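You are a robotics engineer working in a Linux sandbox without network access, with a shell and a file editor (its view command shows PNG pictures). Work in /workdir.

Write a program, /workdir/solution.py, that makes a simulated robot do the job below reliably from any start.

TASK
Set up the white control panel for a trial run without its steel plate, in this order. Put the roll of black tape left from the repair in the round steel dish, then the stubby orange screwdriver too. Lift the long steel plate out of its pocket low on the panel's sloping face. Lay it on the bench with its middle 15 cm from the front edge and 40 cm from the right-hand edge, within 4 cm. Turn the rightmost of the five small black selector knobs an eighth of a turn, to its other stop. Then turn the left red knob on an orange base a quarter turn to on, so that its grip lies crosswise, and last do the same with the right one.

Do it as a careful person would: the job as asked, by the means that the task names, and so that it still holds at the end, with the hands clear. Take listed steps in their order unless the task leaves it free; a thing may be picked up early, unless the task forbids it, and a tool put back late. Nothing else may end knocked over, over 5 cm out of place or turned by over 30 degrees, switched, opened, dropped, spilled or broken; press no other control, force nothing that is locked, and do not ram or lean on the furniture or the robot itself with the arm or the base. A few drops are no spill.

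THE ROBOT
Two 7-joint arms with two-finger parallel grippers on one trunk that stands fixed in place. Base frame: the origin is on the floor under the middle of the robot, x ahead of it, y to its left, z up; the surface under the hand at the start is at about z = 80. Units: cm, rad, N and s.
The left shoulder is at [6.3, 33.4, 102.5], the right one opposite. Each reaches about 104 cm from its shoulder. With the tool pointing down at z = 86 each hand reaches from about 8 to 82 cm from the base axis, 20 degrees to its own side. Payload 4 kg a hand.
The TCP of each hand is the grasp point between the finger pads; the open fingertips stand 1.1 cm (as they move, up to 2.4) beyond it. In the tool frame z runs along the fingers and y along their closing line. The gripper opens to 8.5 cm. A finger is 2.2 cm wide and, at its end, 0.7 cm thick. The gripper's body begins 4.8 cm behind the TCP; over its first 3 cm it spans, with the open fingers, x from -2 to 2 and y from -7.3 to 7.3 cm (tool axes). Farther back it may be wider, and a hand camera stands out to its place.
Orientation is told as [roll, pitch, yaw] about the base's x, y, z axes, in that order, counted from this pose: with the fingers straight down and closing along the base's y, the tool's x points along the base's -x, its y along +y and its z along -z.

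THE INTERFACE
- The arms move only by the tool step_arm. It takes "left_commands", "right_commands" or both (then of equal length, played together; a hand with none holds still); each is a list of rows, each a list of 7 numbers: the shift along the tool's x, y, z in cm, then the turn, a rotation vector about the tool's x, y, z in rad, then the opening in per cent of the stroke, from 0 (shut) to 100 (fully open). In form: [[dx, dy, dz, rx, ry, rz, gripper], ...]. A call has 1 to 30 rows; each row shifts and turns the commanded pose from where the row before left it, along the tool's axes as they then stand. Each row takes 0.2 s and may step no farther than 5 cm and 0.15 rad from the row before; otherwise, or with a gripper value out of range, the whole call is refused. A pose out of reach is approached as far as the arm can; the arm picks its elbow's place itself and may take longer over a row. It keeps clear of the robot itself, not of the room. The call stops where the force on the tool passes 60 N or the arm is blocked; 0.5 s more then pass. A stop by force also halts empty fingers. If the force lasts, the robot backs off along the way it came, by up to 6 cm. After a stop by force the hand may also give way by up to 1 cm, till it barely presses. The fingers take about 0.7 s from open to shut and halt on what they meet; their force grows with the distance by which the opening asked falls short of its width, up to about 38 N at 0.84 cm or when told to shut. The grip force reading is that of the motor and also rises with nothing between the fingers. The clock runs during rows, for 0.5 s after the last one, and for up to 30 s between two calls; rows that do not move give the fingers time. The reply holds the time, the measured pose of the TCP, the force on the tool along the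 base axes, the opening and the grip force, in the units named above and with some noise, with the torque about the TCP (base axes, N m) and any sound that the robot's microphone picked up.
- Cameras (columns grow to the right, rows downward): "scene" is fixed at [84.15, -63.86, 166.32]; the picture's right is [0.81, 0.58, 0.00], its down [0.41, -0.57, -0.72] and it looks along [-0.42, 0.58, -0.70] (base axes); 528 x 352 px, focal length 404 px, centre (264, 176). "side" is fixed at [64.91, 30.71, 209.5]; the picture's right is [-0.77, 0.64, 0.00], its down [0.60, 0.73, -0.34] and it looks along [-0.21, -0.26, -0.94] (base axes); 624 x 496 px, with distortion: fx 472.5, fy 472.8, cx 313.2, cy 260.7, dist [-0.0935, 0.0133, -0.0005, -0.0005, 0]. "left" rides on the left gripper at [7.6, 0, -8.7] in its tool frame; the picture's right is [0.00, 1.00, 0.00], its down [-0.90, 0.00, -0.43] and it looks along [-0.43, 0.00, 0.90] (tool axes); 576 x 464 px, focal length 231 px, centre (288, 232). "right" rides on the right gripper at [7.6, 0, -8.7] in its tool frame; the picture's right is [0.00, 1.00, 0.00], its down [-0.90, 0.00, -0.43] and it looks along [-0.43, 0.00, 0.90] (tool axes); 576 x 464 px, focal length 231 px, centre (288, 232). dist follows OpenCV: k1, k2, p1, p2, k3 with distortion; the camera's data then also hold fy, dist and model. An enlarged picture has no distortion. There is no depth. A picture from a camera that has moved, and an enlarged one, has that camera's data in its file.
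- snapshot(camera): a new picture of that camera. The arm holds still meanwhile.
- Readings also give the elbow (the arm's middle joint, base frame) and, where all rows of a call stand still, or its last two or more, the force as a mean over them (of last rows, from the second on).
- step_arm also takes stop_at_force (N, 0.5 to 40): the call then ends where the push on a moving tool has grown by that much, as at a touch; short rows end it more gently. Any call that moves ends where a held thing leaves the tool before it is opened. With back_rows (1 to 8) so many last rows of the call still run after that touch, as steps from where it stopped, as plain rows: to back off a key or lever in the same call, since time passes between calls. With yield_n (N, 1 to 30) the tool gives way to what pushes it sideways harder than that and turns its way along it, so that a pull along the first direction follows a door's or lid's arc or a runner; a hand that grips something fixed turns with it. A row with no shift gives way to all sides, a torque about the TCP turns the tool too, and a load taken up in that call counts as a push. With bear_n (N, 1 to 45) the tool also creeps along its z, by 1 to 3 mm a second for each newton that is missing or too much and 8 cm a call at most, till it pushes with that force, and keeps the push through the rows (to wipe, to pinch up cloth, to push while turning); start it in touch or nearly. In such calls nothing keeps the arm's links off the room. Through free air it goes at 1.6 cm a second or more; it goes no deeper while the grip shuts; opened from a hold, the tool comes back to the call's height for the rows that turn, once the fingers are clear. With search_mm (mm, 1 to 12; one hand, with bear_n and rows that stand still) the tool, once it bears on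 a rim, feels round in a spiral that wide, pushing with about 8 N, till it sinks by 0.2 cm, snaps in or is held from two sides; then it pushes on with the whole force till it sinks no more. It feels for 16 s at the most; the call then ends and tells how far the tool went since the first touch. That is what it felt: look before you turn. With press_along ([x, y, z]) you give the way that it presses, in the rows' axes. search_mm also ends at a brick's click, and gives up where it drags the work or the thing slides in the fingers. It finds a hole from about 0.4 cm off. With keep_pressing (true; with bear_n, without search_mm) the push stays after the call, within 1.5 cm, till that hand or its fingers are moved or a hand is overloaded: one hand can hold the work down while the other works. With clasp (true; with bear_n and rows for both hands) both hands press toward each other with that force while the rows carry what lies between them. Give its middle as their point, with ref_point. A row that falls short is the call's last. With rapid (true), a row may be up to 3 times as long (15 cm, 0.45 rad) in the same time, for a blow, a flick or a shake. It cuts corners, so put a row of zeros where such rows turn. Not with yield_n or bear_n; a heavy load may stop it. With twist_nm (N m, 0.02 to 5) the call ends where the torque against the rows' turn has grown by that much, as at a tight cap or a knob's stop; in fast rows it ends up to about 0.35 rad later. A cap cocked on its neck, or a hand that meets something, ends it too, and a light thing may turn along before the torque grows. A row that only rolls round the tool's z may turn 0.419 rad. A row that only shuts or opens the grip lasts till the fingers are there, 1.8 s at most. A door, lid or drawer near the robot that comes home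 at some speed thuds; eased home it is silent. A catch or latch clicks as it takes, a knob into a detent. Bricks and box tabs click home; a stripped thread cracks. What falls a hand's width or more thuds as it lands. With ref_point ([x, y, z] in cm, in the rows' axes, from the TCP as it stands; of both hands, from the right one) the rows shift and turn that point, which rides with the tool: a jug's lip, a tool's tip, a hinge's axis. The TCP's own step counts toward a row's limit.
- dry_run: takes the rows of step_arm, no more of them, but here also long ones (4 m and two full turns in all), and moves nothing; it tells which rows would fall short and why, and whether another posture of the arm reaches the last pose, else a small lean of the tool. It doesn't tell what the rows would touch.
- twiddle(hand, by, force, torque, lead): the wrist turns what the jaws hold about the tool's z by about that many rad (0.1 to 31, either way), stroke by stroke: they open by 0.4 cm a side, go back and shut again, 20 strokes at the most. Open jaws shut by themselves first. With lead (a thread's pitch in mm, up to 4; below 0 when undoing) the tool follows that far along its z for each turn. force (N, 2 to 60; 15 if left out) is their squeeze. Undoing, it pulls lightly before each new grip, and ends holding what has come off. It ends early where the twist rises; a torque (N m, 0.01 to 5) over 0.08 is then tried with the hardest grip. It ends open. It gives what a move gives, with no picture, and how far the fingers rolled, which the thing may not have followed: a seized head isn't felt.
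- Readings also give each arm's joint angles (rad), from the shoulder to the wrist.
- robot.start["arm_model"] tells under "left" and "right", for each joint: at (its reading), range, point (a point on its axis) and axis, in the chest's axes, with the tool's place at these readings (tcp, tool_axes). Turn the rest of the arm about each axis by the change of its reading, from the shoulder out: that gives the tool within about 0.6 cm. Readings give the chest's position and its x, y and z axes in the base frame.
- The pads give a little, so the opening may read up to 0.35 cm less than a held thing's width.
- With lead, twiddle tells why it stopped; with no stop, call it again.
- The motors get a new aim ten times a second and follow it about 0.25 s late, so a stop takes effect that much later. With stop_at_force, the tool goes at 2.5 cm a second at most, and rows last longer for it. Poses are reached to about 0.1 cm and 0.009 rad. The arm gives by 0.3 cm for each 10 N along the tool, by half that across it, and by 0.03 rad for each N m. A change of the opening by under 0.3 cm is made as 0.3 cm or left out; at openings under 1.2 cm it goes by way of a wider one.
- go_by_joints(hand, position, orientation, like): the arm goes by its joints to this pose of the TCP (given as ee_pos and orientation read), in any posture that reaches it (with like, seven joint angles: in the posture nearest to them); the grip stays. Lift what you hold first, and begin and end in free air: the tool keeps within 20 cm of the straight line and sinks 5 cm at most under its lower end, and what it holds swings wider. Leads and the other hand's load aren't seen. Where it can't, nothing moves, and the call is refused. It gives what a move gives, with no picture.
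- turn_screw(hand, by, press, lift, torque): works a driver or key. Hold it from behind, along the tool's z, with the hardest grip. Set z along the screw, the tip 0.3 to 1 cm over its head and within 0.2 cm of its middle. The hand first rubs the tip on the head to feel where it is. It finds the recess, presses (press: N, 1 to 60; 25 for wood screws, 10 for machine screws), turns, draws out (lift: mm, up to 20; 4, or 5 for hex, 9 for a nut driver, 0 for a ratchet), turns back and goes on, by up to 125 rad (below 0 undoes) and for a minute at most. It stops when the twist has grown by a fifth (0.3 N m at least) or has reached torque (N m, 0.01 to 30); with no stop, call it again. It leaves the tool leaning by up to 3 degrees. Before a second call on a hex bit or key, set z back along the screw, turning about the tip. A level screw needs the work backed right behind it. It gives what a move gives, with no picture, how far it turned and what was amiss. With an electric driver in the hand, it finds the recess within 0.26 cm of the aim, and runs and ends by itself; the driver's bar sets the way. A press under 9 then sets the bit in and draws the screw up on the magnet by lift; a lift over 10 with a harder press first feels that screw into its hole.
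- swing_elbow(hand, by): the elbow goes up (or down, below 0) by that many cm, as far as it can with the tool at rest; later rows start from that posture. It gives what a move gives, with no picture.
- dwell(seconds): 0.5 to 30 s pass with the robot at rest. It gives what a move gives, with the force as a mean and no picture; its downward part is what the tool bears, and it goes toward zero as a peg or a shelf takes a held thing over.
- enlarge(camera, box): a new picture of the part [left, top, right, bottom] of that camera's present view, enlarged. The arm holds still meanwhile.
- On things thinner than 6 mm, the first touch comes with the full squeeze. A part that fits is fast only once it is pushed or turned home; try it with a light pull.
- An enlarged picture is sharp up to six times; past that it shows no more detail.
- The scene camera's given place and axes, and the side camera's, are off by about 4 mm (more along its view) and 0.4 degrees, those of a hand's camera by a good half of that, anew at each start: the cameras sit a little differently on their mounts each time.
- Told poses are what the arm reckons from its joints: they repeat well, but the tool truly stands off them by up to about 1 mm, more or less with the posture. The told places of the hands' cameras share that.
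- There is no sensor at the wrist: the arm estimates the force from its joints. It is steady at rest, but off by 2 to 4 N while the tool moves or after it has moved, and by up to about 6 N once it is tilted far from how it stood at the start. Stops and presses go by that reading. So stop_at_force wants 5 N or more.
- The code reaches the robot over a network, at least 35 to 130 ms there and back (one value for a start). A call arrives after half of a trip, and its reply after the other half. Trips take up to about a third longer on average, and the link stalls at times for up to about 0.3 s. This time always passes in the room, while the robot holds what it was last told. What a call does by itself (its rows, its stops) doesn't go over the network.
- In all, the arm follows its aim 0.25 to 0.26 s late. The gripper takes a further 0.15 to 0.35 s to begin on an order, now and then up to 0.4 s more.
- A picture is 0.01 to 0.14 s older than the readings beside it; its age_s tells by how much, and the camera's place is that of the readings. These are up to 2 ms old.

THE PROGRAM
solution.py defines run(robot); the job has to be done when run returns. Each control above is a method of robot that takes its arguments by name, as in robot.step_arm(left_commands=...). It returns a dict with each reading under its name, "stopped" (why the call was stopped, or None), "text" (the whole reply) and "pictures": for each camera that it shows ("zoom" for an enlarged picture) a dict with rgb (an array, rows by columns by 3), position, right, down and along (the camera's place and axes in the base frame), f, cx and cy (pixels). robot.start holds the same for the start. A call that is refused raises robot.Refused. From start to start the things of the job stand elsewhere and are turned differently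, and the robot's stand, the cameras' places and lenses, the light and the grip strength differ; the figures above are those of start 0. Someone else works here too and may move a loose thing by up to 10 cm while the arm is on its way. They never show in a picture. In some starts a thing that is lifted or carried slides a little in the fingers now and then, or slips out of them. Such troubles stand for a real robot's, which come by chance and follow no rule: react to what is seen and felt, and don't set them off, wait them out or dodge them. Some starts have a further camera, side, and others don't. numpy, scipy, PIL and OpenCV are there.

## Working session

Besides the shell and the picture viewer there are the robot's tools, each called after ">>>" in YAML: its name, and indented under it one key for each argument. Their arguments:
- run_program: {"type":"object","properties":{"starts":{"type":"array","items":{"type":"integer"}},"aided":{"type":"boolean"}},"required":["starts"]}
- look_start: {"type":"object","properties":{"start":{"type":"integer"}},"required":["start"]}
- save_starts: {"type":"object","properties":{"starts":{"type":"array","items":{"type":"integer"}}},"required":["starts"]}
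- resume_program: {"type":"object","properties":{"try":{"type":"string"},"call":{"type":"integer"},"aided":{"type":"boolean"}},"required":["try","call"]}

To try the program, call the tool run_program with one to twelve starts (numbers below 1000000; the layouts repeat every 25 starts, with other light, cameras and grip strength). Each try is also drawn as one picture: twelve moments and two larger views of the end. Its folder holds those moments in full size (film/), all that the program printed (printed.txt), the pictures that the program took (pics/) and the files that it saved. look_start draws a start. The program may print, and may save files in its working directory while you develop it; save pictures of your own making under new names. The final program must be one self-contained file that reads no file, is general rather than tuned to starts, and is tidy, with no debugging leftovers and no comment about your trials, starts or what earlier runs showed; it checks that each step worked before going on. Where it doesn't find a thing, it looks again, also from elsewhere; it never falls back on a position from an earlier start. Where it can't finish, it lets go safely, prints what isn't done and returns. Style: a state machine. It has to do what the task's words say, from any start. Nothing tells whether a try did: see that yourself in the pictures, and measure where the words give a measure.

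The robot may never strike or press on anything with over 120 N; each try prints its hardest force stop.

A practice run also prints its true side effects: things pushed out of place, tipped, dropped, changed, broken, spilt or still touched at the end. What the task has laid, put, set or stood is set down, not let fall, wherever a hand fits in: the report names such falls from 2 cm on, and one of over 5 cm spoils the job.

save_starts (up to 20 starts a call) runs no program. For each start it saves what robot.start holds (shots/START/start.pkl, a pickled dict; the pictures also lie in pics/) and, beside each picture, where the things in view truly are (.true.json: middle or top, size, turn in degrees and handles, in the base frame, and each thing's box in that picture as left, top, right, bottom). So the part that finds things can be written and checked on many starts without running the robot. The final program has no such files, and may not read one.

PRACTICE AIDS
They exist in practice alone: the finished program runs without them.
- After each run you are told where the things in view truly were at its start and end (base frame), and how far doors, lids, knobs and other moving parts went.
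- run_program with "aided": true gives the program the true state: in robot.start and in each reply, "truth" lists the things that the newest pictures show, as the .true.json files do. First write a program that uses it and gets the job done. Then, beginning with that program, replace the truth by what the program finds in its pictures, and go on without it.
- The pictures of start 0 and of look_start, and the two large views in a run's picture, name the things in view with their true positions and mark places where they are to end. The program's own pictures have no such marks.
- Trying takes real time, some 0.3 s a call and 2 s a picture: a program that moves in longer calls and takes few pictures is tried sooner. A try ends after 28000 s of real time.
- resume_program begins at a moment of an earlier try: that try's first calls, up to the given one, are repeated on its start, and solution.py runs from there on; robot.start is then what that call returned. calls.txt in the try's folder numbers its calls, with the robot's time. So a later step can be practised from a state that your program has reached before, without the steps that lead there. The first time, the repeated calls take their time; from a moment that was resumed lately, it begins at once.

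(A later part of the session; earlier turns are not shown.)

```bash
cd /workdir && md5sum solution.py dev/final_v2.py && wc -l dev/p_*.py && cat dev/build.sh && cat dev/p_head.py
```

```text
428e87a37fbbc78aa5805d7591927d35  solution.py
428e87a37fbbc78aa5805d7591927d35  dev/final_v2.py
  210 dev/p_arm.py
   45 dev/p_head.py
  656 dev/p_job.py
  510 dev/p_vision.py
 1421 total
cd /workdir/dev
if [ "$1" = final ]; then
  cat p_head.py p_vision.py p_arm.py p_job.py | grep -vE '^\s*(DBG|LOG)\(' > ../solution.py
else
  cat p_head.py p_vision.py p_arm.py p_job.py x_dbg.py $@ > ../solution.py
fi
python3 -m py_compile ../solution.py && wc -l ../solution.py
"""Set up the control panel for a trial run without its steel plate.

A state machine: survey the bench, put the tape and the screwdriver in the dish,
lay the plate on the bench, turn the selector and the two isolators, check it all.
Everything is found with the hand cameras. Lengths are in cm, angles in rad.
"""
import itertools
from collections import Counter, namedtuple

import cv2
import numpy as np
from scipy.optimize import least_squares, minimize
from scipy.spatial.transform import Rotation

X, Y, Z = np.eye(3)
BENCH_Z = 80.0

# Sizes of the things on the bench.
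TAPE_RADIUS, TAPE_HEIGHT = 3.1, 1.9
TAPE_CORE = (1.65, 2.05)
DISH_RADIUS, DISH_HEIGHT = 7.35, 4.2
DISH_FLOOR_RADIUS, DISH_FLOOR_HEIGHT = 6.2, 1.4
# The screwdriver is measured from its grip point towards the butt of its handle.
DRIVER_AXIS_HEIGHT, DRIVER_TIP = 1.68, -7.3
DRIVER_PROFILE = np.array([[-3.1, 1.1], [-2.75, 1.35], [-1.95, 1.25], [-1.0, 1.58], [0.2, 1.69],
                           [1.25, 1.72], [1.8, 1.35], [2.2, 0.0]])
DRIVER_RUBBER = (-1.92, 1.25)
PLATE_LENGTH, PLATE_WIDTH, PLATE_THICKNESS = 18.0, 3.8, 1.1

# The panel, as (up, left) on its face from midway between the two red knobs, and heights over the face.
PANEL_SLOPE = np.radians(44)
LEFT_ISOLATOR, RIGHT_ISOLATOR = (0.0, 4.15), (0.0, -4.15)
SELECTORS = [(7.5, -4.75 + 6.7 * i) for i in range(5)]
POCKET = (-9.88, 3.35)
CUP_RADIUS, CUP_HEIGHT, BAR_HEIGHT, SELECTOR_HEIGHT, PLATE_PROUD = 2.8, 3.35, 3.75, 2.85, 1.85
POINTER = (0.05, 1.1)
# The front right corner of the panel's foot, as (back, left) on the bench from the same point.
PANEL_CORNER = (-11.0, -12.5)

# Where the plate is to lie: from the front edge and from the right-hand edge.
PLATE_GOAL, PLATE_TOLERANCE = (15.0, 40.0), 4.0

# The hand.
STROKE = 8.5
TOOL_DOWN = np.diag([-1.0, 1.0, -1.0])
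```

```bash
cd /workdir && cat dev/p_vision.py
```

```text
# ---------------------------------------------------------------- geometry

def turn(axis, angle):
    return Rotation.from_rotvec(np.asarray(axis, float) * angle).as_matrix()


def unit(vector):
    return vector / max(np.linalg.norm(vector), 1e-9)


def heading(angle):
    return np.array([np.cos(angle), np.sin(angle), 0.0])


def bearing(vector):
    return np.arctan2(vector[1], vector[0])


def wrap(angle, period=2 * np.pi):
    return (angle + period / 2) % period - period / 2


def at_height(point, height):
    """The point moved to this height above the bench."""
    return np.array([point[0], point[1], BENCH_Z + height])


def apart(a, b):
    """Horizontal distance."""
    return float(np.hypot(a[0] - b[0], a[1] - b[1]))


def spread(points, centre):
    """Horizontal distances of many points from a centre."""
    return np.linalg.norm((points - centre)[..., :2], axis=-1)


def yaw_of(axes):
    """The yaw of a tool that points down."""
    return bearing(np.cross(axes[:, 1], Z))


def patch(centre, axis_a, axis_b, span_a, span_b, pitch=0.3):
    """Points that fill a rectangle, given by its spans along two axes."""
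    a, b = (np.linspace(low, high, int(np.ceil((high - low) / pitch)) + 1) for low, high in (span_a, span_b))
    return (centre + a[:, None, None] * axis_a + b[None, :, None] * axis_b).reshape(-1, 3)


# ------------------------------------------------------------------ vision

def blur(image, sigma):
    return cv2.GaussianBlur(image, (0, 0), sigma)


def correlate(image, kernel):
    return cv2.filter2D(image, -1, kernel.astype(np.float32), borderType=cv2.BORDER_CONSTANT)


def sample(image, pixels):
    """The image's values at these (column, row) places."""
    flat = np.asarray(pixels, np.float32).reshape(-1, 2)
    count, width = len(flat), 1024
    grid = np.pad(flat, ((0, -count % width), (0, 0))).reshape(-1, width, 2)
    values = cv2.remap(image, grid, None, cv2.INTER_LINEAR, borderMode=cv2.BORDER_REPLICATE)
    return values.reshape(-1, *image.shape[2:])[:count].reshape(np.shape(pixels)[:-1] + image.shape[2:])


def ramp(values, low, high):
    return np.clip((values - low) / (high - low), 0, 1).astype(np.float32)


class View:
    """A hand camera's picture, white-balanced, with the part that the gripper leaves free."""

    def __init__(self, picture, gap, empty=True, mount=(0,) * 6):
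        self.told = (np.array(picture["position"], float), Rotation.from_matrix(
            np.column_stack([picture["right"], picture["down"], picture["along"]])).as_matrix())
        self.remount(mount)
        self.focal = picture["f"]
        self.centre = np.array([picture["cx"], picture["cy"]]) - 0.5
        rgb = np.asarray(picture["rgb"], np.float32)
        rows, columns = np.indices(rgb.shape[:2])
        across, down = (columns - self.centre[0]) / self.focal, (rows - self.centre[1]) / self.focal
        between = (np.abs(across) < 0.037 * gap - 0.03) & (down < 0.6) & empty
        beside = (np.abs(across) > 0.2 + 0.035 * gap) & (down < 0.2)
        self.free = ((down < 0.06) | between | beside).astype(np.float32)
        self.free[[0, -1]] = self.free[:, [0, -1]] = 0
        pixels = rgb[self.free > 0][::7]
        level = pixels.sum(axis=1)
        low, high = np.percentile(level, [65, 90])
        self.rgb = rgb / np.maximum(np.median(pixels[(level >= low) & (level <= high)], axis=0), 1)
        self.gray = self.rgb.mean(axis=2)

    def remount(self, mount):
        """Correct the camera's told place by a shift and a turn in its own axes."""
        position, axes = self.told
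        self.position, self.axes = position + axes @ mount[:3], axes @ turn(mount[3:], 1)

    def project(self, points):
        local = (np.asarray(points) - self.position) @ self.axes
        return self.centre + self.focal * local[..., :2] / np.maximum(local[..., 2:], 1e-2)

    def ray(self, pixel):
        return unit(self.axes @ np.append((np.asarray(pixel) - self.centre) / self.focal, 1.0))

    def hit(self, pixel, origin, normal):
        ray = self.ray(pixel)
        return self.position + ray * ((origin - self.position) @ normal) / (ray @ normal)

    def orange(self):
        """From 0 to 1, how orange each pixel is."""
        red, green, blue = np.moveaxis(blur(self.rgb, 0.6) + 0.03, 2, 0)
        return (ramp((red - blue) / red, 0.3, 0.5) * ramp(green / red, 0.25, 0.36)
                * ramp((red - green) / red, 0.14, 0.26) * ramp(red, 0.18, 0.32))

    def red(self):
        """From 0 to 1, how red each pixel is."""
        red, green, blue = np.moveaxis(blur(self.rgb, 0.6) + 0.02, 2, 0)
        return ramp(1 - green / red, 0.56, 0.7) * ramp(1 - blue / red, 0.35, 0.5)


class Map:
    """A view laid out true to scale on a plane: columns along its first axis, rows along its second."""

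    def __init__(self, view, centre, reach, pitch, axes=(X, Y)):
        self.centre, self.pitch, self.axes = np.asarray(centre, float), pitch, np.array(axes)
        self.middle = int(reach / pitch)
        steps = np.arange(-self.middle, self.middle + 1) * pitch
        self.offsets = np.stack(np.meshgrid(steps, steps), axis=-1)
        self.points = self.centre + self.offsets @ self.axes
        self.pixels = view.project(self.points)
        self.free = (sample(view.free, self.pixels) > 0.99).astype(np.float32)
        self.gray = self.draw(view.gray)

    def draw(self, image):
        return sample(image, self.pixels)

    def cells(self, points):
        return (np.asarray(points) - self.centre) @ self.axes.T / self.pitch + self.middle

    def within(self, reach):
        return np.abs(self.offsets).max(axis=-1) < reach

    def stencil(self, reach):
        """Offsets along both axes of the cells of a kernel."""
        half = int(np.ceil(reach / self.pitch))
        return np.meshgrid(*[np.arange(-half, half + 1) * self.pitch] * 2)

    def mean(self, image, kernel):
        """The mean under the kernel, of what is in sight, at every cell."""
        return correlate(image * self.free, kernel) / np.maximum(correlate(self.free, kernel), 1e-3)

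    def seen(self, kernel):
        return correlate(self.free, kernel) / kernel.sum()

    def shifted(self, image, a, b):
        """At every cell, the image's value at this offset from it."""
        shift = np.float32([[1, 0, -a / self.pitch], [0, 1, -b / self.pitch]])
        return cv2.warpAffine(image, shift, image.shape[::-1], borderMode=cv2.BORDER_REPLICATE)

    def box_mean(self, image, span_a, span_b):
        """At every cell, the mean over the rectangle at these offsets, and how much of it is in sight."""
        (a0, a1), (b0, b1) = (np.round(np.array(span) / self.pitch + 0.499).astype(int) for span in (span_a, span_b))
        size = (max(a1 - a0, 1), max(b1 - b0, 1))
        shift = np.float32([[1, 0, -a0], [0, 1, -b0]])
        total, seen = (cv2.warpAffine(cv2.blur(layer, size, anchor=(0, 0), borderType=cv2.BORDER_CONSTANT),
                                      shift, image.shape[::-1]) for layer in (image * self.free, self.free))
        return total / np.maximum(seen, 1e-3), seen

    def edges(self, faint=0.035):
        """Edge directions as doubled angles, of a length near 1 wherever the slope is more than faint."""
        smooth = blur(np.log(self.gray + 0.15), 0.9)
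        dx, dy = (cv2.Sobel(smooth, cv2.CV_32F, *order, scale=1 / 8) for order in ((1, 0), (0, 1)))
        weight = cv2.erode(self.free, np.ones((5, 5))) / (dx * dx + dy * dy + faint ** 2)
        return (dx * dx - dy * dy) * weight, 2 * dx * dy * weight

    def peak(self, score):
        """The best place of a score, to a fraction of a cell, and the score there."""
        row, column = np.unravel_index(np.argmax(score), score.shape)
        rows, columns = slice(max(row - 2, 0), row + 3), slice(max(column - 2, 0), column + 3)
        best = float(score[row, column])
        weight = np.maximum(score[rows, columns] - best + 0.12 * abs(best) + 1e-6, 0)
        return np.tensordot(weight, self.points[rows, columns], 2) / weight.sum(), best


class Bench:
    """The bench's front right corner and the directions of its edges."""

    def __init__(self, corner, yaw):
        self.corner, self.yaw = corner, yaw
        self.back, self.left = heading(yaw), heading(yaw + np.pi / 2)

    def point(self, from_front, from_right):
        return self.corner + from_front * self.back + from_right * self.left

    def under(self, point):
        """Where a thing that falls from this point comes to lie, roughly: in front of the panel at the farthest."""
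        return self.point(min((point - self.corner) @ self.back, 30), (point - self.corner) @ self.left)

    def holds(self, points, margin=0.0):
        """Whether points lie over the work area, at least this far in from the edges."""
        back, left = (points - self.corner) @ self.back, (points - self.corner) @ self.left
        return (back > margin) & (back < 46) & (left > margin) & (left < 88)


def find_bench(view):
    """The corner where a bright top steps down to darker things, all along its front and its right side."""
    def corner_at(yaw, centre, reach, pitch):
        plan = Map(view, centre, reach, pitch, (heading(yaw), heading(yaw + np.pi / 2)))
        score = plan.free
        for order, length in ((1, 48), (-1, 30)):
            inside, seen_in = plan.box_mean(plan.gray, *((0, 2), (-1, 1))[::order])
            outside, seen_out = plan.box_mean(plan.gray, *((-2, 0), (-1, 1))[::order])
            drop = np.maximum(1 - outside / (inside + 0.01), 0)
            step = drop / (drop + 0.2) * ramp(inside, 0.45, 0.65) * (seen_in * seen_out > 0.9)
            edge, seen = plan.box_mean(step, *((-pitch / 2, pitch / 2), (0, length))[::order])
            score = score * edge * (seen > 0.35)
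        bright = ramp(plan.gray, 0.6, 0.85)
        top = plan.box_mean(bright, (0, 24), (0, 40))[0]
        before = plan.box_mean(bright, (-14, 0), (0, 48))[0]
        beside = plan.box_mean(bright, (0, 30), (-20, 0))[0]
        return (*plan.peak(score * ramp(top - before, 0.15, 0.5) * ramp(top - beside, 0.1, 0.5)), yaw)

    start = at_height(view.position + 10 * X - 5 * Y, 0)
    corner, _, yaw = max((corner_at(a, start, 70, 1.0) for a in np.radians(np.arange(-24, 25, 3))),
                         key=lambda found: found[1])
    corner, score, yaw = max((corner_at(yaw + a, corner, 52, 0.4) for a in np.radians(np.arange(-2, 2.1, 0.5))),
                             key=lambda found: found[1])
    return Bench(corner, yaw) if score > 0.15 else None


class Sighting:
    """Where a thing lies, as the point under it on what it rests on; yaw is the direction of its length."""

    def __init__(self, place, score=0.0, yaw=0.0, on_edge=False):
        self.place, self.score, self.yaw, self.on_edge = place, score, yaw, on_edge


def best_of(sightings):
    return max(filter(None, sightings), key=lambda seen: seen.score, default=None)


def find_tape(view, bench, near, reach):
    """A thin pale ring, the core, inside an evenly black one."""
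    plan = Map(view, near + TAPE_HEIGHT * Z, reach + 4, 0.12 + reach / 600)
    a, b = plan.stencil(3.2)
    radius = np.hypot(a, b)
    core = (radius > TAPE_CORE[0]) & (radius < TAPE_CORE[1])
    black = (radius > TAPE_CORE[1] + 0.3) & (radius < TAPE_RADIUS - 0.25)
    contrasts = []
    for sector in range(6):
        part = np.abs(wrap(np.arctan2(b, a) - sector * np.pi / 3)) < np.pi / 6
        pale, dark = plan.mean(plan.gray, core & part), plan.mean(plan.gray, black & part)
        contrasts.append((pale - dark) / (pale + dark + 0.05) * ramp(-dark, -0.6, -0.45))
    score = (np.min(contrasts, axis=0) + np.mean(contrasts, axis=0)) / 2
    place, best = plan.peak(score * (plan.seen(black) > 0.85) * bench.holds(plan.points, -1))
    return Sighting(place - TAPE_HEIGHT * Z, best) if best > 0.14 else None


def find_dish(view, bench, near, reach):
    """A circle of the rim's size at the rim's height, with the darker wall inside it."""
    plan = Map(view, near + DISH_HEIGHT * Z, reach + 9, 0.14 + reach / 600)
    a, b = plan.stencil(8)
    radius, doubled = np.hypot(a, b), 2 * np.arctan2(b, a)
    rim = np.exp(-((radius - DISH_RADIUS + 0.05) / 0.15) ** 2)
    cosine, sine = plan.edges()
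    fit = (correlate(cosine, rim * np.cos(doubled)) + correlate(sine, rim * np.sin(doubled))) / rim.sum()
    seen = plan.seen(rim)
    wall = plan.mean(plan.gray, (radius > DISH_FLOOR_RADIUS) & (radius < DISH_RADIUS - 0.2))
    place, best = plan.peak(fit / np.maximum(seen, 0.6) * (seen > 0.35) * ramp(-wall, -0.85, -0.65)
                            * bench.holds(plan.points, 1) * plan.within(reach))
    return Sighting(place - DISH_HEIGHT * Z, best) if best > 0.5 else None


def find_driver(view, bench, near, reach):
    """A handle with an orange collar and butt and black rubber between them; the shaft tells its two ends apart."""
    orange = view.orange() * view.free
    black = ramp(-view.rgb.max(axis=2), -0.55, -0.35) * (1 - view.red()) * view.free
    plain = ramp(view.gray, 0.35, 0.6) * (1 - orange)
    shade = np.log(blur(view.gray, 0.7) + 0.15)
    stations = np.arange(-3.0, 2.1, 0.2)
    radii = np.interp(stations, *DRIVER_PROFILE.T)
    collar, butt = stations < DRIVER_RUBBER[0], stations > DRIVER_RUBBER[1]
    rubber = ~collar & ~butt
    face, flanks = np.radians([-55, -25, 0, 25, 55]), np.radians([-90, 90])

    def read(image, poses, along, spokes, rolls):
        """The image's values on rings about the screwdriver's axis, for each pose (x, y, yaw)."""
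        grip = np.column_stack([poses[:, :2], np.full(len(poses), near[2] + DRIVER_AXIS_HEIGHT)])
        axis = np.column_stack([np.cos(poses[:, 2]), np.sin(poses[:, 2]), np.zeros(len(poses))])
        side = np.cross(axis, view.position - grip)
        side /= np.linalg.norm(side, axis=1, keepdims=True)
        outward = np.cos(rolls)[:, None] * np.cross(side, axis)[:, None] + np.sin(rolls)[:, None] * side[:, None]
        centres = grip[:, None] + along[:, None] * axis[:, None]
        return sample(image, view.project(centres[:, :, None] + spokes[:, None, None] * outward[:, None]))

    def handle_fit(poses):
        def mean(image, part):
            return read(image, poses, stations[part], radii[part], face).mean(axis=(1, 2))

        round_it = read(plain, poses, stations, radii + 0.4, flanks).mean(axis=(1, 2))
        return np.sqrt(mean(black, rubber) * (mean(orange, collar) + mean(orange, butt)) / 2) * (0.7 + 0.3 * round_it)

    def shaft_fit(poses):
        steel = np.linspace(DRIVER_TIP + 0.6, -3.9, 8)
        line = read(shade, poses, steel, np.full(8, 0.1), flanks).mean(axis=2, keepdims=True)
        return ramp((read(shade, poses, steel, np.full(8, 0.75), flanks) - line).min(axis=2), 0.05, 0.5).mean(axis=1)

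    def fit(poses):
        return handle_fit(poses) * (0.6 + 0.4 * shaft_fit(poses))

    plan = Map(view, near + 2.5 * Z, reach + 3, 0.25)
    spots = blur(plan.draw(orange), 2.5) * bench.holds(plan.points, -1)
    steps = np.arange(-3.2, 3.3, 0.8)
    coarse = np.array(list(itertools.product(steps, steps, np.radians(np.arange(0, 360, 15)))))
    fine = np.array(list(itertools.product(steps / 5, steps / 5, np.radians(np.arange(-15, 16, 3)))))
    found = []
    for _ in range(3):
        spot, strength = plan.peak(spots)
        if strength < 0.15:
            break
        spots = spots * (spread(plan.points, spot) > 3)
        poses = coarse + [spot[0], spot[1], 0]
        scores = handle_fit(poses)
        one_way = np.cos(poses[:, 2] - poses[np.argmax(scores), 2]) > 0
        for half in (one_way, ~one_way):
            nearby = poses[np.argmax(scores * half)] + fine
            pose = nearby[np.argmax(fit(nearby))]
            result = minimize(lambda p: -fit(p[None])[0], pose, method="Nelder-Mead", options=dict(
                initial_simplex=np.vstack([pose, pose + np.diag([0.2, 0.2, 0.05])]), xatol=0.01, fatol=1e-3))
            found.append(Sighting(np.append(result.x[:2], near[2]), -result.fun, wrap(result.x[2])))
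    DBG('drv', [round(x.score, 2) for x in found])
    best = best_of(found)
    return best if best and best.score > 0.35 else None


def outline_fit(plan, width, end_weight=1.0):
    """At every cell, how plainly the plate's outline shows all round it, lying along the map's first axis."""
    def evidence(edges, length, breadth):
        size = [max(round(extent / plan.pitch), 1) | 1 for extent in (length, breadth)]
        return np.log(np.maximum(cv2.blur(edges, size), 0.03))

    along, line = plan.edges(0.02)[0], 0.26
    sides, ends = evidence(-along, PLATE_LENGTH / 4, line), evidence(along, line, 0.7 * width)
    total = sum(plan.shifted(sides, share * PLATE_LENGTH / 8, sign * width / 2)
                for share in (-3, -1, 1, 3) for sign in (-1, 1))
    total += end_weight * sum(plan.shifted(ends, sign * PLATE_LENGTH / 2, 0) for sign in (-1, 1))
    return np.exp(total / (8 + 2 * end_weight))


def find_plate(view, bench, near, reach):
    """The outline of the plate's upper face: flat or on its long edge, on the bare bench or lifted by a lead."""
    def best_at(width, lift, yaw, centre, reach, pitch):
        top = (lift + PLATE_WIDTH + PLATE_THICKNESS - width) * Z
        plan = Map(view, centre + top, reach + 10, pitch, (heading(yaw), heading(yaw + np.pi / 2)))
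        fit = outline_fit(plan, width, PLATE_WIDTH / width)  # a narrow outline differs from a lead by its ends alone
        place, score = plan.peak(fit * bench.holds(plan.points, 1))
        return Sighting(place - top, score, yaw, on_edge=width == PLATE_THICKNESS)

    def search(width):
        rough = best_of(best_at(width, 0.3, a, near, reach, 0.3) for a in np.radians(np.arange(0, 180, 3)))
        return best_of(best_at(width, lift, rough.yaw + a, rough.place, 2, 0.14)
                       for lift in (0.0, 0.3, 0.6) for a in np.radians(np.arange(-2, 2.1, 1)))

    best = search(PLATE_WIDTH)
    if best.score < 0.7:
        best = best_of([best, search(PLATE_THICKNESS)])
    DBG('plate', round(best.score, 2), best.place.round(1), best.on_edge)
    return best if best.score > 0.48 else None


class Panel:
    """The panel's sloping face; its axes are up the slope, to the left and out of the face."""

    def __init__(self, origin, yaw):
        self.origin, self.yaw = origin, yaw
        self.axes = turn(Z, yaw) @ turn(Y, -PANEL_SLOPE)
        self.up, self.left, self.out = self.axes.T
        self.back = heading(yaw)
        self.corner = at_height(origin + PANEL_CORNER[0] * self.back + PANEL_CORNER[1] * self.left, 0)

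    def point(self, spot, height):
        return self.origin + self.axes @ (*spot, height)

    def crowds(self, place):
        """Whether a place on the bench is too close in front of the panel for a hand to come down on it."""
        return (place - self.corner) @ self.back > -6.8 and (place - self.corner) @ self.left > -3.5

    def tool(self, roll):
        """The tool square to the face, rolled clockwise from where it closes crosswise with its camera below."""
        return self.axes @ TOOL_DOWN @ turn(Z, roll)

    def map(self, view, centre, reach, pitch, angle=0.0):
        """A map parallel to the face, whose first axis is turned clockwise by this angle from up the slope."""
        return Map(view, centre, reach, pitch, (self.axes @ turn(Z, -angle)).T[:2])


def find_panel(view, yaw):
    """A first fix of the panel from its two red knobs in orange collars, side by side."""
    red = cv2.morphologyEx((view.red() * view.free > 0.5).astype(np.uint8), cv2.MORPH_CLOSE, np.ones((3, 3)))
    orange, knobs = view.orange(), []
    for contour in cv2.findContours(red, cv2.RETR_EXTERNAL, cv2.CHAIN_APPROX_NONE)[0]:
        hull = cv2.convexHull(contour)
        moments = cv2.moments(hull)
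        if moments["m00"] < 150:
            continue
        inner = cv2.fillConvexPoly(np.zeros_like(red), hull, 1)
        collar = cv2.dilate(inner, np.ones((7, 7))) > inner
        if orange[collar].mean() > 0.25:
            knobs.append((np.array([moments["m10"], moments["m01"]]) / moments["m00"], hull[:, 0]))
    level, spacing = Panel(np.zeros(3), yaw), LEFT_ISOLATOR[1] - RIGHT_ISOLATOR[1]
    fixes = []
    for pair in itertools.permutations(knobs, 2):
        rays = np.column_stack([view.ray(pair[0][0]), -view.ray(pair[1][0])])
        depths = np.linalg.lstsq(rays, spacing * level.left, rcond=None)[0]
        if depths.min() < 10:
            continue
        middle = view.position + rays @ (depths * [0.5, -0.5])
        misfit = np.linalg.norm(rays @ depths - spacing * level.left)
        for pixel, hull in pair:
            spokes = [view.hit(p, middle, level.out) - view.hit(pixel, middle, level.out) for p in hull]
            misfit += abs(np.median(np.linalg.norm(spokes, axis=1)) - CUP_RADIUS)
        fixes.append((misfit, middle - CUP_HEIGHT * level.out))
    misfit, origin = min(fixes, key=lambda fix: fix[0], default=(np.inf, None))
    return Panel(origin, yaw) if misfit < 1.5 else None


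def find_isolator(view, panel, spot):
    """A red knob's middle, from the rim of its cup, and the direction of its grip (up to a half turn)."""
    plan = panel.map(view, panel.point(spot, CUP_HEIGHT), 5.5, 0.06)
    red = plan.draw(view.red())
    radius = np.hypot(*plan.stencil(CUP_RADIUS + 0.6))
    score = plan.mean(red, radius < CUP_RADIUS) - plan.mean(red, (radius > CUP_RADIUS) & (radius < CUP_RADIUS + 0.5))
    middle, best = plan.peak(score * (np.linalg.norm(plan.offsets, axis=-1) < 2))
    if best < 0.4:
        return None
    angles = np.linspace(0, 2 * np.pi, 72, endpoint=False)
    spokes, radii = np.column_stack([np.cos(angles), np.sin(angles)]), np.linspace(-0.5, 0.5, 41) + CUP_RADIUS
    cells = plan.cells(middle + radii[None, :, None] * (spokes @ plan.axes)[:, None])
    fall = -np.diff(sample(blur(red, 1.2), cells), axis=1)
    weight = np.maximum(fall, 0) ** 2 + 1e-9
    reach = weight @ (radii[1:] + radii[:-1]) / 2 / weight.sum(axis=1)
    good = (sample(plan.free, cells).min(axis=1) > 0.99) & (np.maximum(fall, 0).sum(axis=1) > 0.4)
    if good.sum() < 45:
        return None
    circle = least_squares(lambda c: (spokes @ c[:2] + c[2] - reach)[good], [0, 0, CUP_RADIUS],
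                           loss="cauchy", f_scale=0.04).x
    middle = middle + circle[:2] @ plan.axes
    grip = panel.map(view, middle + (BAR_HEIGHT - CUP_HEIGHT) * panel.out, 2.0, 0.05)
    shade = blur(grip.draw(view.rgb[..., 0] + view.rgb[..., 1]), 1.5)
    dy, dx = np.gradient(shade)
    normal = np.sum((dx + 1j * dy) ** 2 * (np.linalg.norm(grip.offsets, axis=-1) < 1.4) * grip.free)
    return Sighting(middle, best, wrap(np.pi / 4 - np.angle(normal) / 2, np.pi) + np.pi / 4)


def find_selector(view, panel, spot):
    """A selector's middle and direction, from the white pointer on its black grip."""
    def best_at(angle):
        plan = panel.map(view, panel.point(spot, SELECTOR_HEIGHT), 2.6, 0.04, angle)
        shade = np.log(plan.gray + 0.1)

        def mean(span_a, span_b):
            return plan.box_mean(shade, span_a, span_b)[0]

        pointer, seen = plan.box_mean(shade, POINTER, (-0.08, 0.08))
        flanks = np.maximum(mean(POINTER, (0.2, 0.36)), mean(POINTER, (-0.36, -0.2)))
        tail = mean((-0.6, POINTER[0] - 0.05), (-0.12, 0.12))
        score = np.sqrt(np.maximum(pointer - flanks, 0) * np.maximum(pointer - tail, 0))
        return Sighting(*plan.peak(score * (seen > 0.99) * (np.linalg.norm(plan.offsets, axis=-1) < 0.9)), angle)

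    rough = best_of(map(best_at, np.radians(np.arange(-18, 64, 9))))
    fine = best_of(map(best_at, rough.yaw + np.radians(np.arange(-6, 6.1, 1.5))))
    return fine if fine.score > 0.45 else None


def find_pocketed_plate(view, panel):
    """The outline of the plate's edge, where it stands out of its pocket."""
    plan = panel.map(view, panel.point(POCKET, PLATE_PROUD), 11.5, 0.08, np.pi / 2)
    place, best = plan.peak(outline_fit(plan, PLATE_THICKNESS) * plan.within(1.0))
    return Sighting(place, best) if best > 0.3 else None


def panel_marks(view, panel):
    """The knobs that this view shows, each as its place on the panel and its pixel."""
    wanted = ([(find_isolator, spot, CUP_HEIGHT) for spot in (LEFT_ISOLATOR, RIGHT_ISOLATOR)]
              + [(find_selector, spot, SELECTOR_HEIGHT) for spot in SELECTORS[:3]])
    found = [(spot, height, finder(view, panel, spot)) for finder, spot, height in wanted]
    return [(view, spot, height, view.project(seen.place)) for spot, height, seen in found if seen]


def fit_panel(panel, yaw, marks):
    """Fit the panel's place and the camera's seat on the hand to the marks of all views.

    Returns the panel, the camera's correction and the typical miss in cm.
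    """
    def misses(guess):
        face, errors = Panel(guess[:3], guess[3]), []
        for view, spot, height, pixel in marks:
            view.remount(guess[4:])
            point = face.point(spot, height)
            errors.append(face.axes.T[:2] @ (view.hit(pixel, point, face.out) - point))
        return np.ravel(errors)

    spreads = np.array([0.02] + [0.2] * 3 + [0.004] * 3)
    start = np.array([*panel.origin, yaw, 0, 0, 0, 0, 0, 0])
    best = least_squares(lambda guess: np.append(misses(guess) / 0.05, (guess - start)[3:] / spreads),
                         start, loss="soft_l1", f_scale=2.0, x_scale=np.append([0.2] * 3, spreads)).x
    return Panel(best[:3], best[3]), best[4:], float(np.percentile(np.abs(misses(best)), 75))
```

```bash
cd /workdir && cat dev/p_arm.py
```

```text
# -------------------------------------------------------------------- arms

class Setback(Exception):
    """A step did not go as it should."""


class OutOfReach(Setback):
    """The arm cannot get somewhere from its present posture."""


def finger_reach(gap):
    """How far the fingertips stand beyond the TCP at this opening."""
    return np.sqrt(5.7 ** 2 - ((gap - 1.25) / 2) ** 2) - 3.3


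def hand_points(gap):
    """The corners of the fingers and of their links, in the tool frame."""
    outline = [(1.1, 0.0, 0.0), (1.1, 0.7, 0.0), (0.8, 1.35, 0.4), (0.0, 1.35, 0.4), (1.1, 1.4, 2.4),
               (1.9, 1.6, 3.8), (1.4, 3.3, 4.2)]
    return np.array([(sx * half, sy * (gap / 2 + out), finger_reach(gap) - back)
                     for half, out, back in outline for sx in (-1, 1) for sy in (-1, 1)])


def swing_and_twist(start, end):
    """Split a change of orientation into a swing of the tool's z and a twist about it."""
    change = start.T @ end
    swing = unit(np.cross(Z, change[:, 2])) * np.arccos(np.clip(change[2, 2], -1, 1))
    return swing, Rotation.from_matrix(turn(swing, -1) @ change).as_rotvec()[2]


class Arm:
    """One arm. It keeps track of the commanded pose, from which every row goes on."""

    def __init__(self, robot, side, readings):
        self.robot, self.side, self.readings = robot, side, readings
        model = robot.start["arm_model"][side]
        chest, chest_axes = np.array(readings["chest position"]), np.array(readings["chest axes"]).T
        joints = np.array([model["point"][1], model["point"][3], model["point"][5], model["tcp"]])
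        self.shoulder = chest + chest_axes @ joints[0]
        self.upper, self.fore, self.hand = np.linalg.norm(np.diff(joints, axis=0), axis=1)
        self.elbow_limit, self.wrist_limit = model["range"][3][1] - 0.09, model["range"][5][1] - 0.12
        self.outward = 1 if side == "left" else -1
        self.aim = self.pose
        self.opening = min(self.gap, STROKE)
        self.mount = np.zeros(6)

    @property
    def pose(self):
        return (np.array(self.readings[self.side + "_ee_pos"], float),
                Rotation.from_euler("xyz", self.readings[self.side + "_orientation"]).as_matrix() @ TOOL_DOWN)

    @property
    def gap(self):
        return self.readings[self.side + "_finger_gap"]

    def view(self, zoom=False):
        if zoom:
            rows, columns = self.robot.start["pictures"][self.side]["rgb"].shape[:2]
            box = [round(v) for v in (0.25 * columns, 0.15 * rows, 0.75 * columns, 0.65 * rows)]
            picture = self.robot.enlarge(camera=self.side, box=box)["pictures"]["zoom"]
        else:
            picture = self.robot.snapshot(camera=self.side)["pictures"][self.side]
        return View(picture, self.gap, self.opening > 0, self.mount)

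    # -- planning

    def lean(self, position):
        """The least tilt of the tool, away from the shoulder or towards it, that brings a place in reach."""
        radius, height = apart(position, self.shoulder), position[2] - self.shoulder[2]
        for tilt in sorted(np.radians(np.arange(-40, 41)), key=abs):
            wrist = np.array([radius + self.hand * np.sin(tilt), height + self.hand * np.cos(tilt)])
            bend = np.arccos(np.clip((wrist @ wrist - self.upper ** 2 - self.fore ** 2)
                                     / (2 * self.upper * self.fore), -1, 1))
            forearm = bearing(wrist) - np.arctan2(self.upper * np.sin(bend), self.fore + self.upper * np.cos(bend))
            if 0.4 < bend < self.elbow_limit and abs(forearm + np.pi / 2 + tilt) < self.wrist_limit:
                return tilt
        return np.radians(40)

    def lean_round(self, position, radius):
        """The tilt that brings everything within this radius of a place in reach."""
        outward = heading(bearing(position - self.shoulder))
        return max((self.lean(position + side * radius * outward) for side in (-1, 1)), key=abs)

    def upright(self, position, yaw, tilt=None):
        """A pose with the fingers down, leaning no more than it must."""
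        hinge = np.cross(Z, heading(bearing(position - self.shoulder)))
        return position, turn(hinge, self.lean(position) if tilt is None else tilt) @ turn(Z, yaw) @ TOOL_DOWN

    def effort(self, pose):
        """How awkward a pose is to take up from the present one."""
        swing, twist = swing_and_twist(self.aim[1], pose[1])
        camera_inward = -pose[1][:, 0] @ heading(bearing(pose[0] - self.shoulder))
        tilt = np.arccos(np.clip(-pose[1][2, 2], -1, 1))
        return 0.2 * abs(twist) + 4 * tilt + 4 * max(camera_inward - 0.75, 0)

    def path(self, start, end, pace, spin, arc=None, long_way=False):
        """Poses from start to end: along a line, or in an arc round the shoulder that bulges by `arc` cm."""
        swing, twist = swing_and_twist(start[1], end[1])
        if long_way:
            twist -= np.copysign(2 * np.pi, twist)
        angles = [bearing(p - self.shoulder) for p in (start[0], end[0])]
        radii = [apart(p, self.shoulder) for p in (start[0], end[0])]
        length = np.linalg.norm(end[0] - start[0])
        if arc is not None:
            length = 1.25 * length + 2 * abs(arc)
        count = max(1, int(np.ceil(max(length / pace, np.hypot(np.linalg.norm(swing), twist) / spin))))
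        poses = []
        for share in np.arange(1, count + 1) / count:
            position = start[0] + share * (end[0] - start[0])
            if arc is not None:
                radius = np.interp(share, (0, 1), radii) + arc * np.sin(np.pi * share)
                position[:2] = (self.shoulder + radius * heading(np.interp(share, (0, 1), angles)))[:2]
            poses.append((position, start[1] @ turn(swing, share) @ turn(Z, share * twist)))
        return poses

    def rows(self, poses):
        return [[*map(float, axes.T @ (target - position)),
                 *map(float, Rotation.from_matrix(axes.T @ target_axes).as_rotvec()),
                 float(100 * self.opening / STROKE)]
                for (position, axes), (target, target_axes) in zip([self.aim] + poses, poses)]

    def can_follow(self, poses, arc, long_way):
        """Whether the arm can go to the first pose and then straight through the others."""
        steps = self.path(self.aim, poses[0], 12, 0.6, arc, long_way)
        for start, end in zip(poses, poses[1:]):
            steps += self.path(start, end, 25, 0.9)
        try:
            reply = self.robot.dry_run(**{self.side + "_commands": self.rows(steps[:30])})
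        except self.robot.Refused:
            return False
        return "fall short" not in reply["text"]

    # -- moving

    def play(self, poses, **options):
        """Go through the poses. Returns why the robot stopped on the way, or None."""
        while poses:
            batch, poses = poses[:30], poses[30:]
            reply = self.robot.step_arm(**{self.side + "_commands": self.rows(batch)}, **options)
            self.readings.update(reply)
            self.aim = self.pose if reply["stopped"] else batch[-1]
            if reply["stopped"] and "left the tool" in reply["stopped"]:
                raise Setback(f"the {self.side} hand has lost what it held")
            if reply["stopped"]:
                return reply["stopped"]
        return None

    def move(self, pose, pace=3.5, spin=0.14, arc=None, long_way=False):
        """Go to a pose through free air, and make up for what is then missing."""
        for _ in range(3):
            stopped = self.play(self.path(self.aim, pose, pace, spin, arc, long_way))
            if stopped:
                raise Setback(f"the {self.side} arm was {stopped}")
            position, axes = self.pose
            miss = np.linalg.norm(position - pose[0])
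            skew = Rotation.from_matrix(axes.T @ pose[1]).magnitude()
            if miss < 0.3 and skew < 0.02:
                return
            self.aim, arc, long_way = self.pose, None, False
        if miss > 1.0 or skew > 0.08:
            raise Setback(f"the {self.side} arm fell short of its pose")

    def shift(self, offset, pace=1.5):
        self.move((self.aim[0] + offset, self.aim[1]), pace)

    def feel(self, pose, force=7, pace=0.25):
        """Creep to a pose. Returns whether something was touched on the way."""
        return bool(self.play(self.path(self.aim, pose, pace, 0.03), stop_at_force=force))

    def set_fingers(self, opening):
        self.opening = opening
        self.play([self.aim])

    def travel(self, routes, pace=3.5, spin=0.14, arc=0.0):
        """Go to the first pose of the first route that the arm can follow to its end. Returns its index."""
        for index, poses in enumerate(itertools.islice(routes, 10)):
            for long_way in (False, True):
                if self.can_follow(poses, arc, long_way):
                    self.move(poses[0], pace, spin, arc, long_way)
                    return index
        raise OutOfReach(f"the {self.side} arm finds no way there")

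    def rise(self, height, pace=2.0):
        """Go straight up, to this height over the bench at least."""
        position, axes = self.aim
        if position[2] < BENCH_Z + height - 0.1:
            top = at_height(position, height)
            self.move(self.upright(top, yaw_of(axes)), pace)

    def rest_pose(self, angle):
        """A pose well above the bench, this far round from straight ahead to the arm's own side."""
        position = at_height(self.shoulder + 36 * heading(self.outward * angle), 30)
        return position, self.outward * (angle + np.pi / 2)

    def park(self):
        position, yaw = self.rest_pose(1.05)
        if np.linalg.norm(self.aim[0] - position) > 1:
            self.rise(20)
            self.travel([self.upright(position, yaw + change)] for change in (0, np.pi / 2, -np.pi / 2, np.pi))

    def unwind(self):
        """Take up a plain, elbow-up posture in free air, with every joint far from its ends."""
        self.rise(25)
        position, yaw = self.rest_pose(0)
        reply = self.robot.go_by_joints(hand=self.side, position=position.tolist(), orientation=[0, 0, yaw],
                                        like=[0, 0, 0, 1.7, 0, 1.4, np.pi / 2])
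        self.readings.update(reply)
        self.aim = self.pose
```

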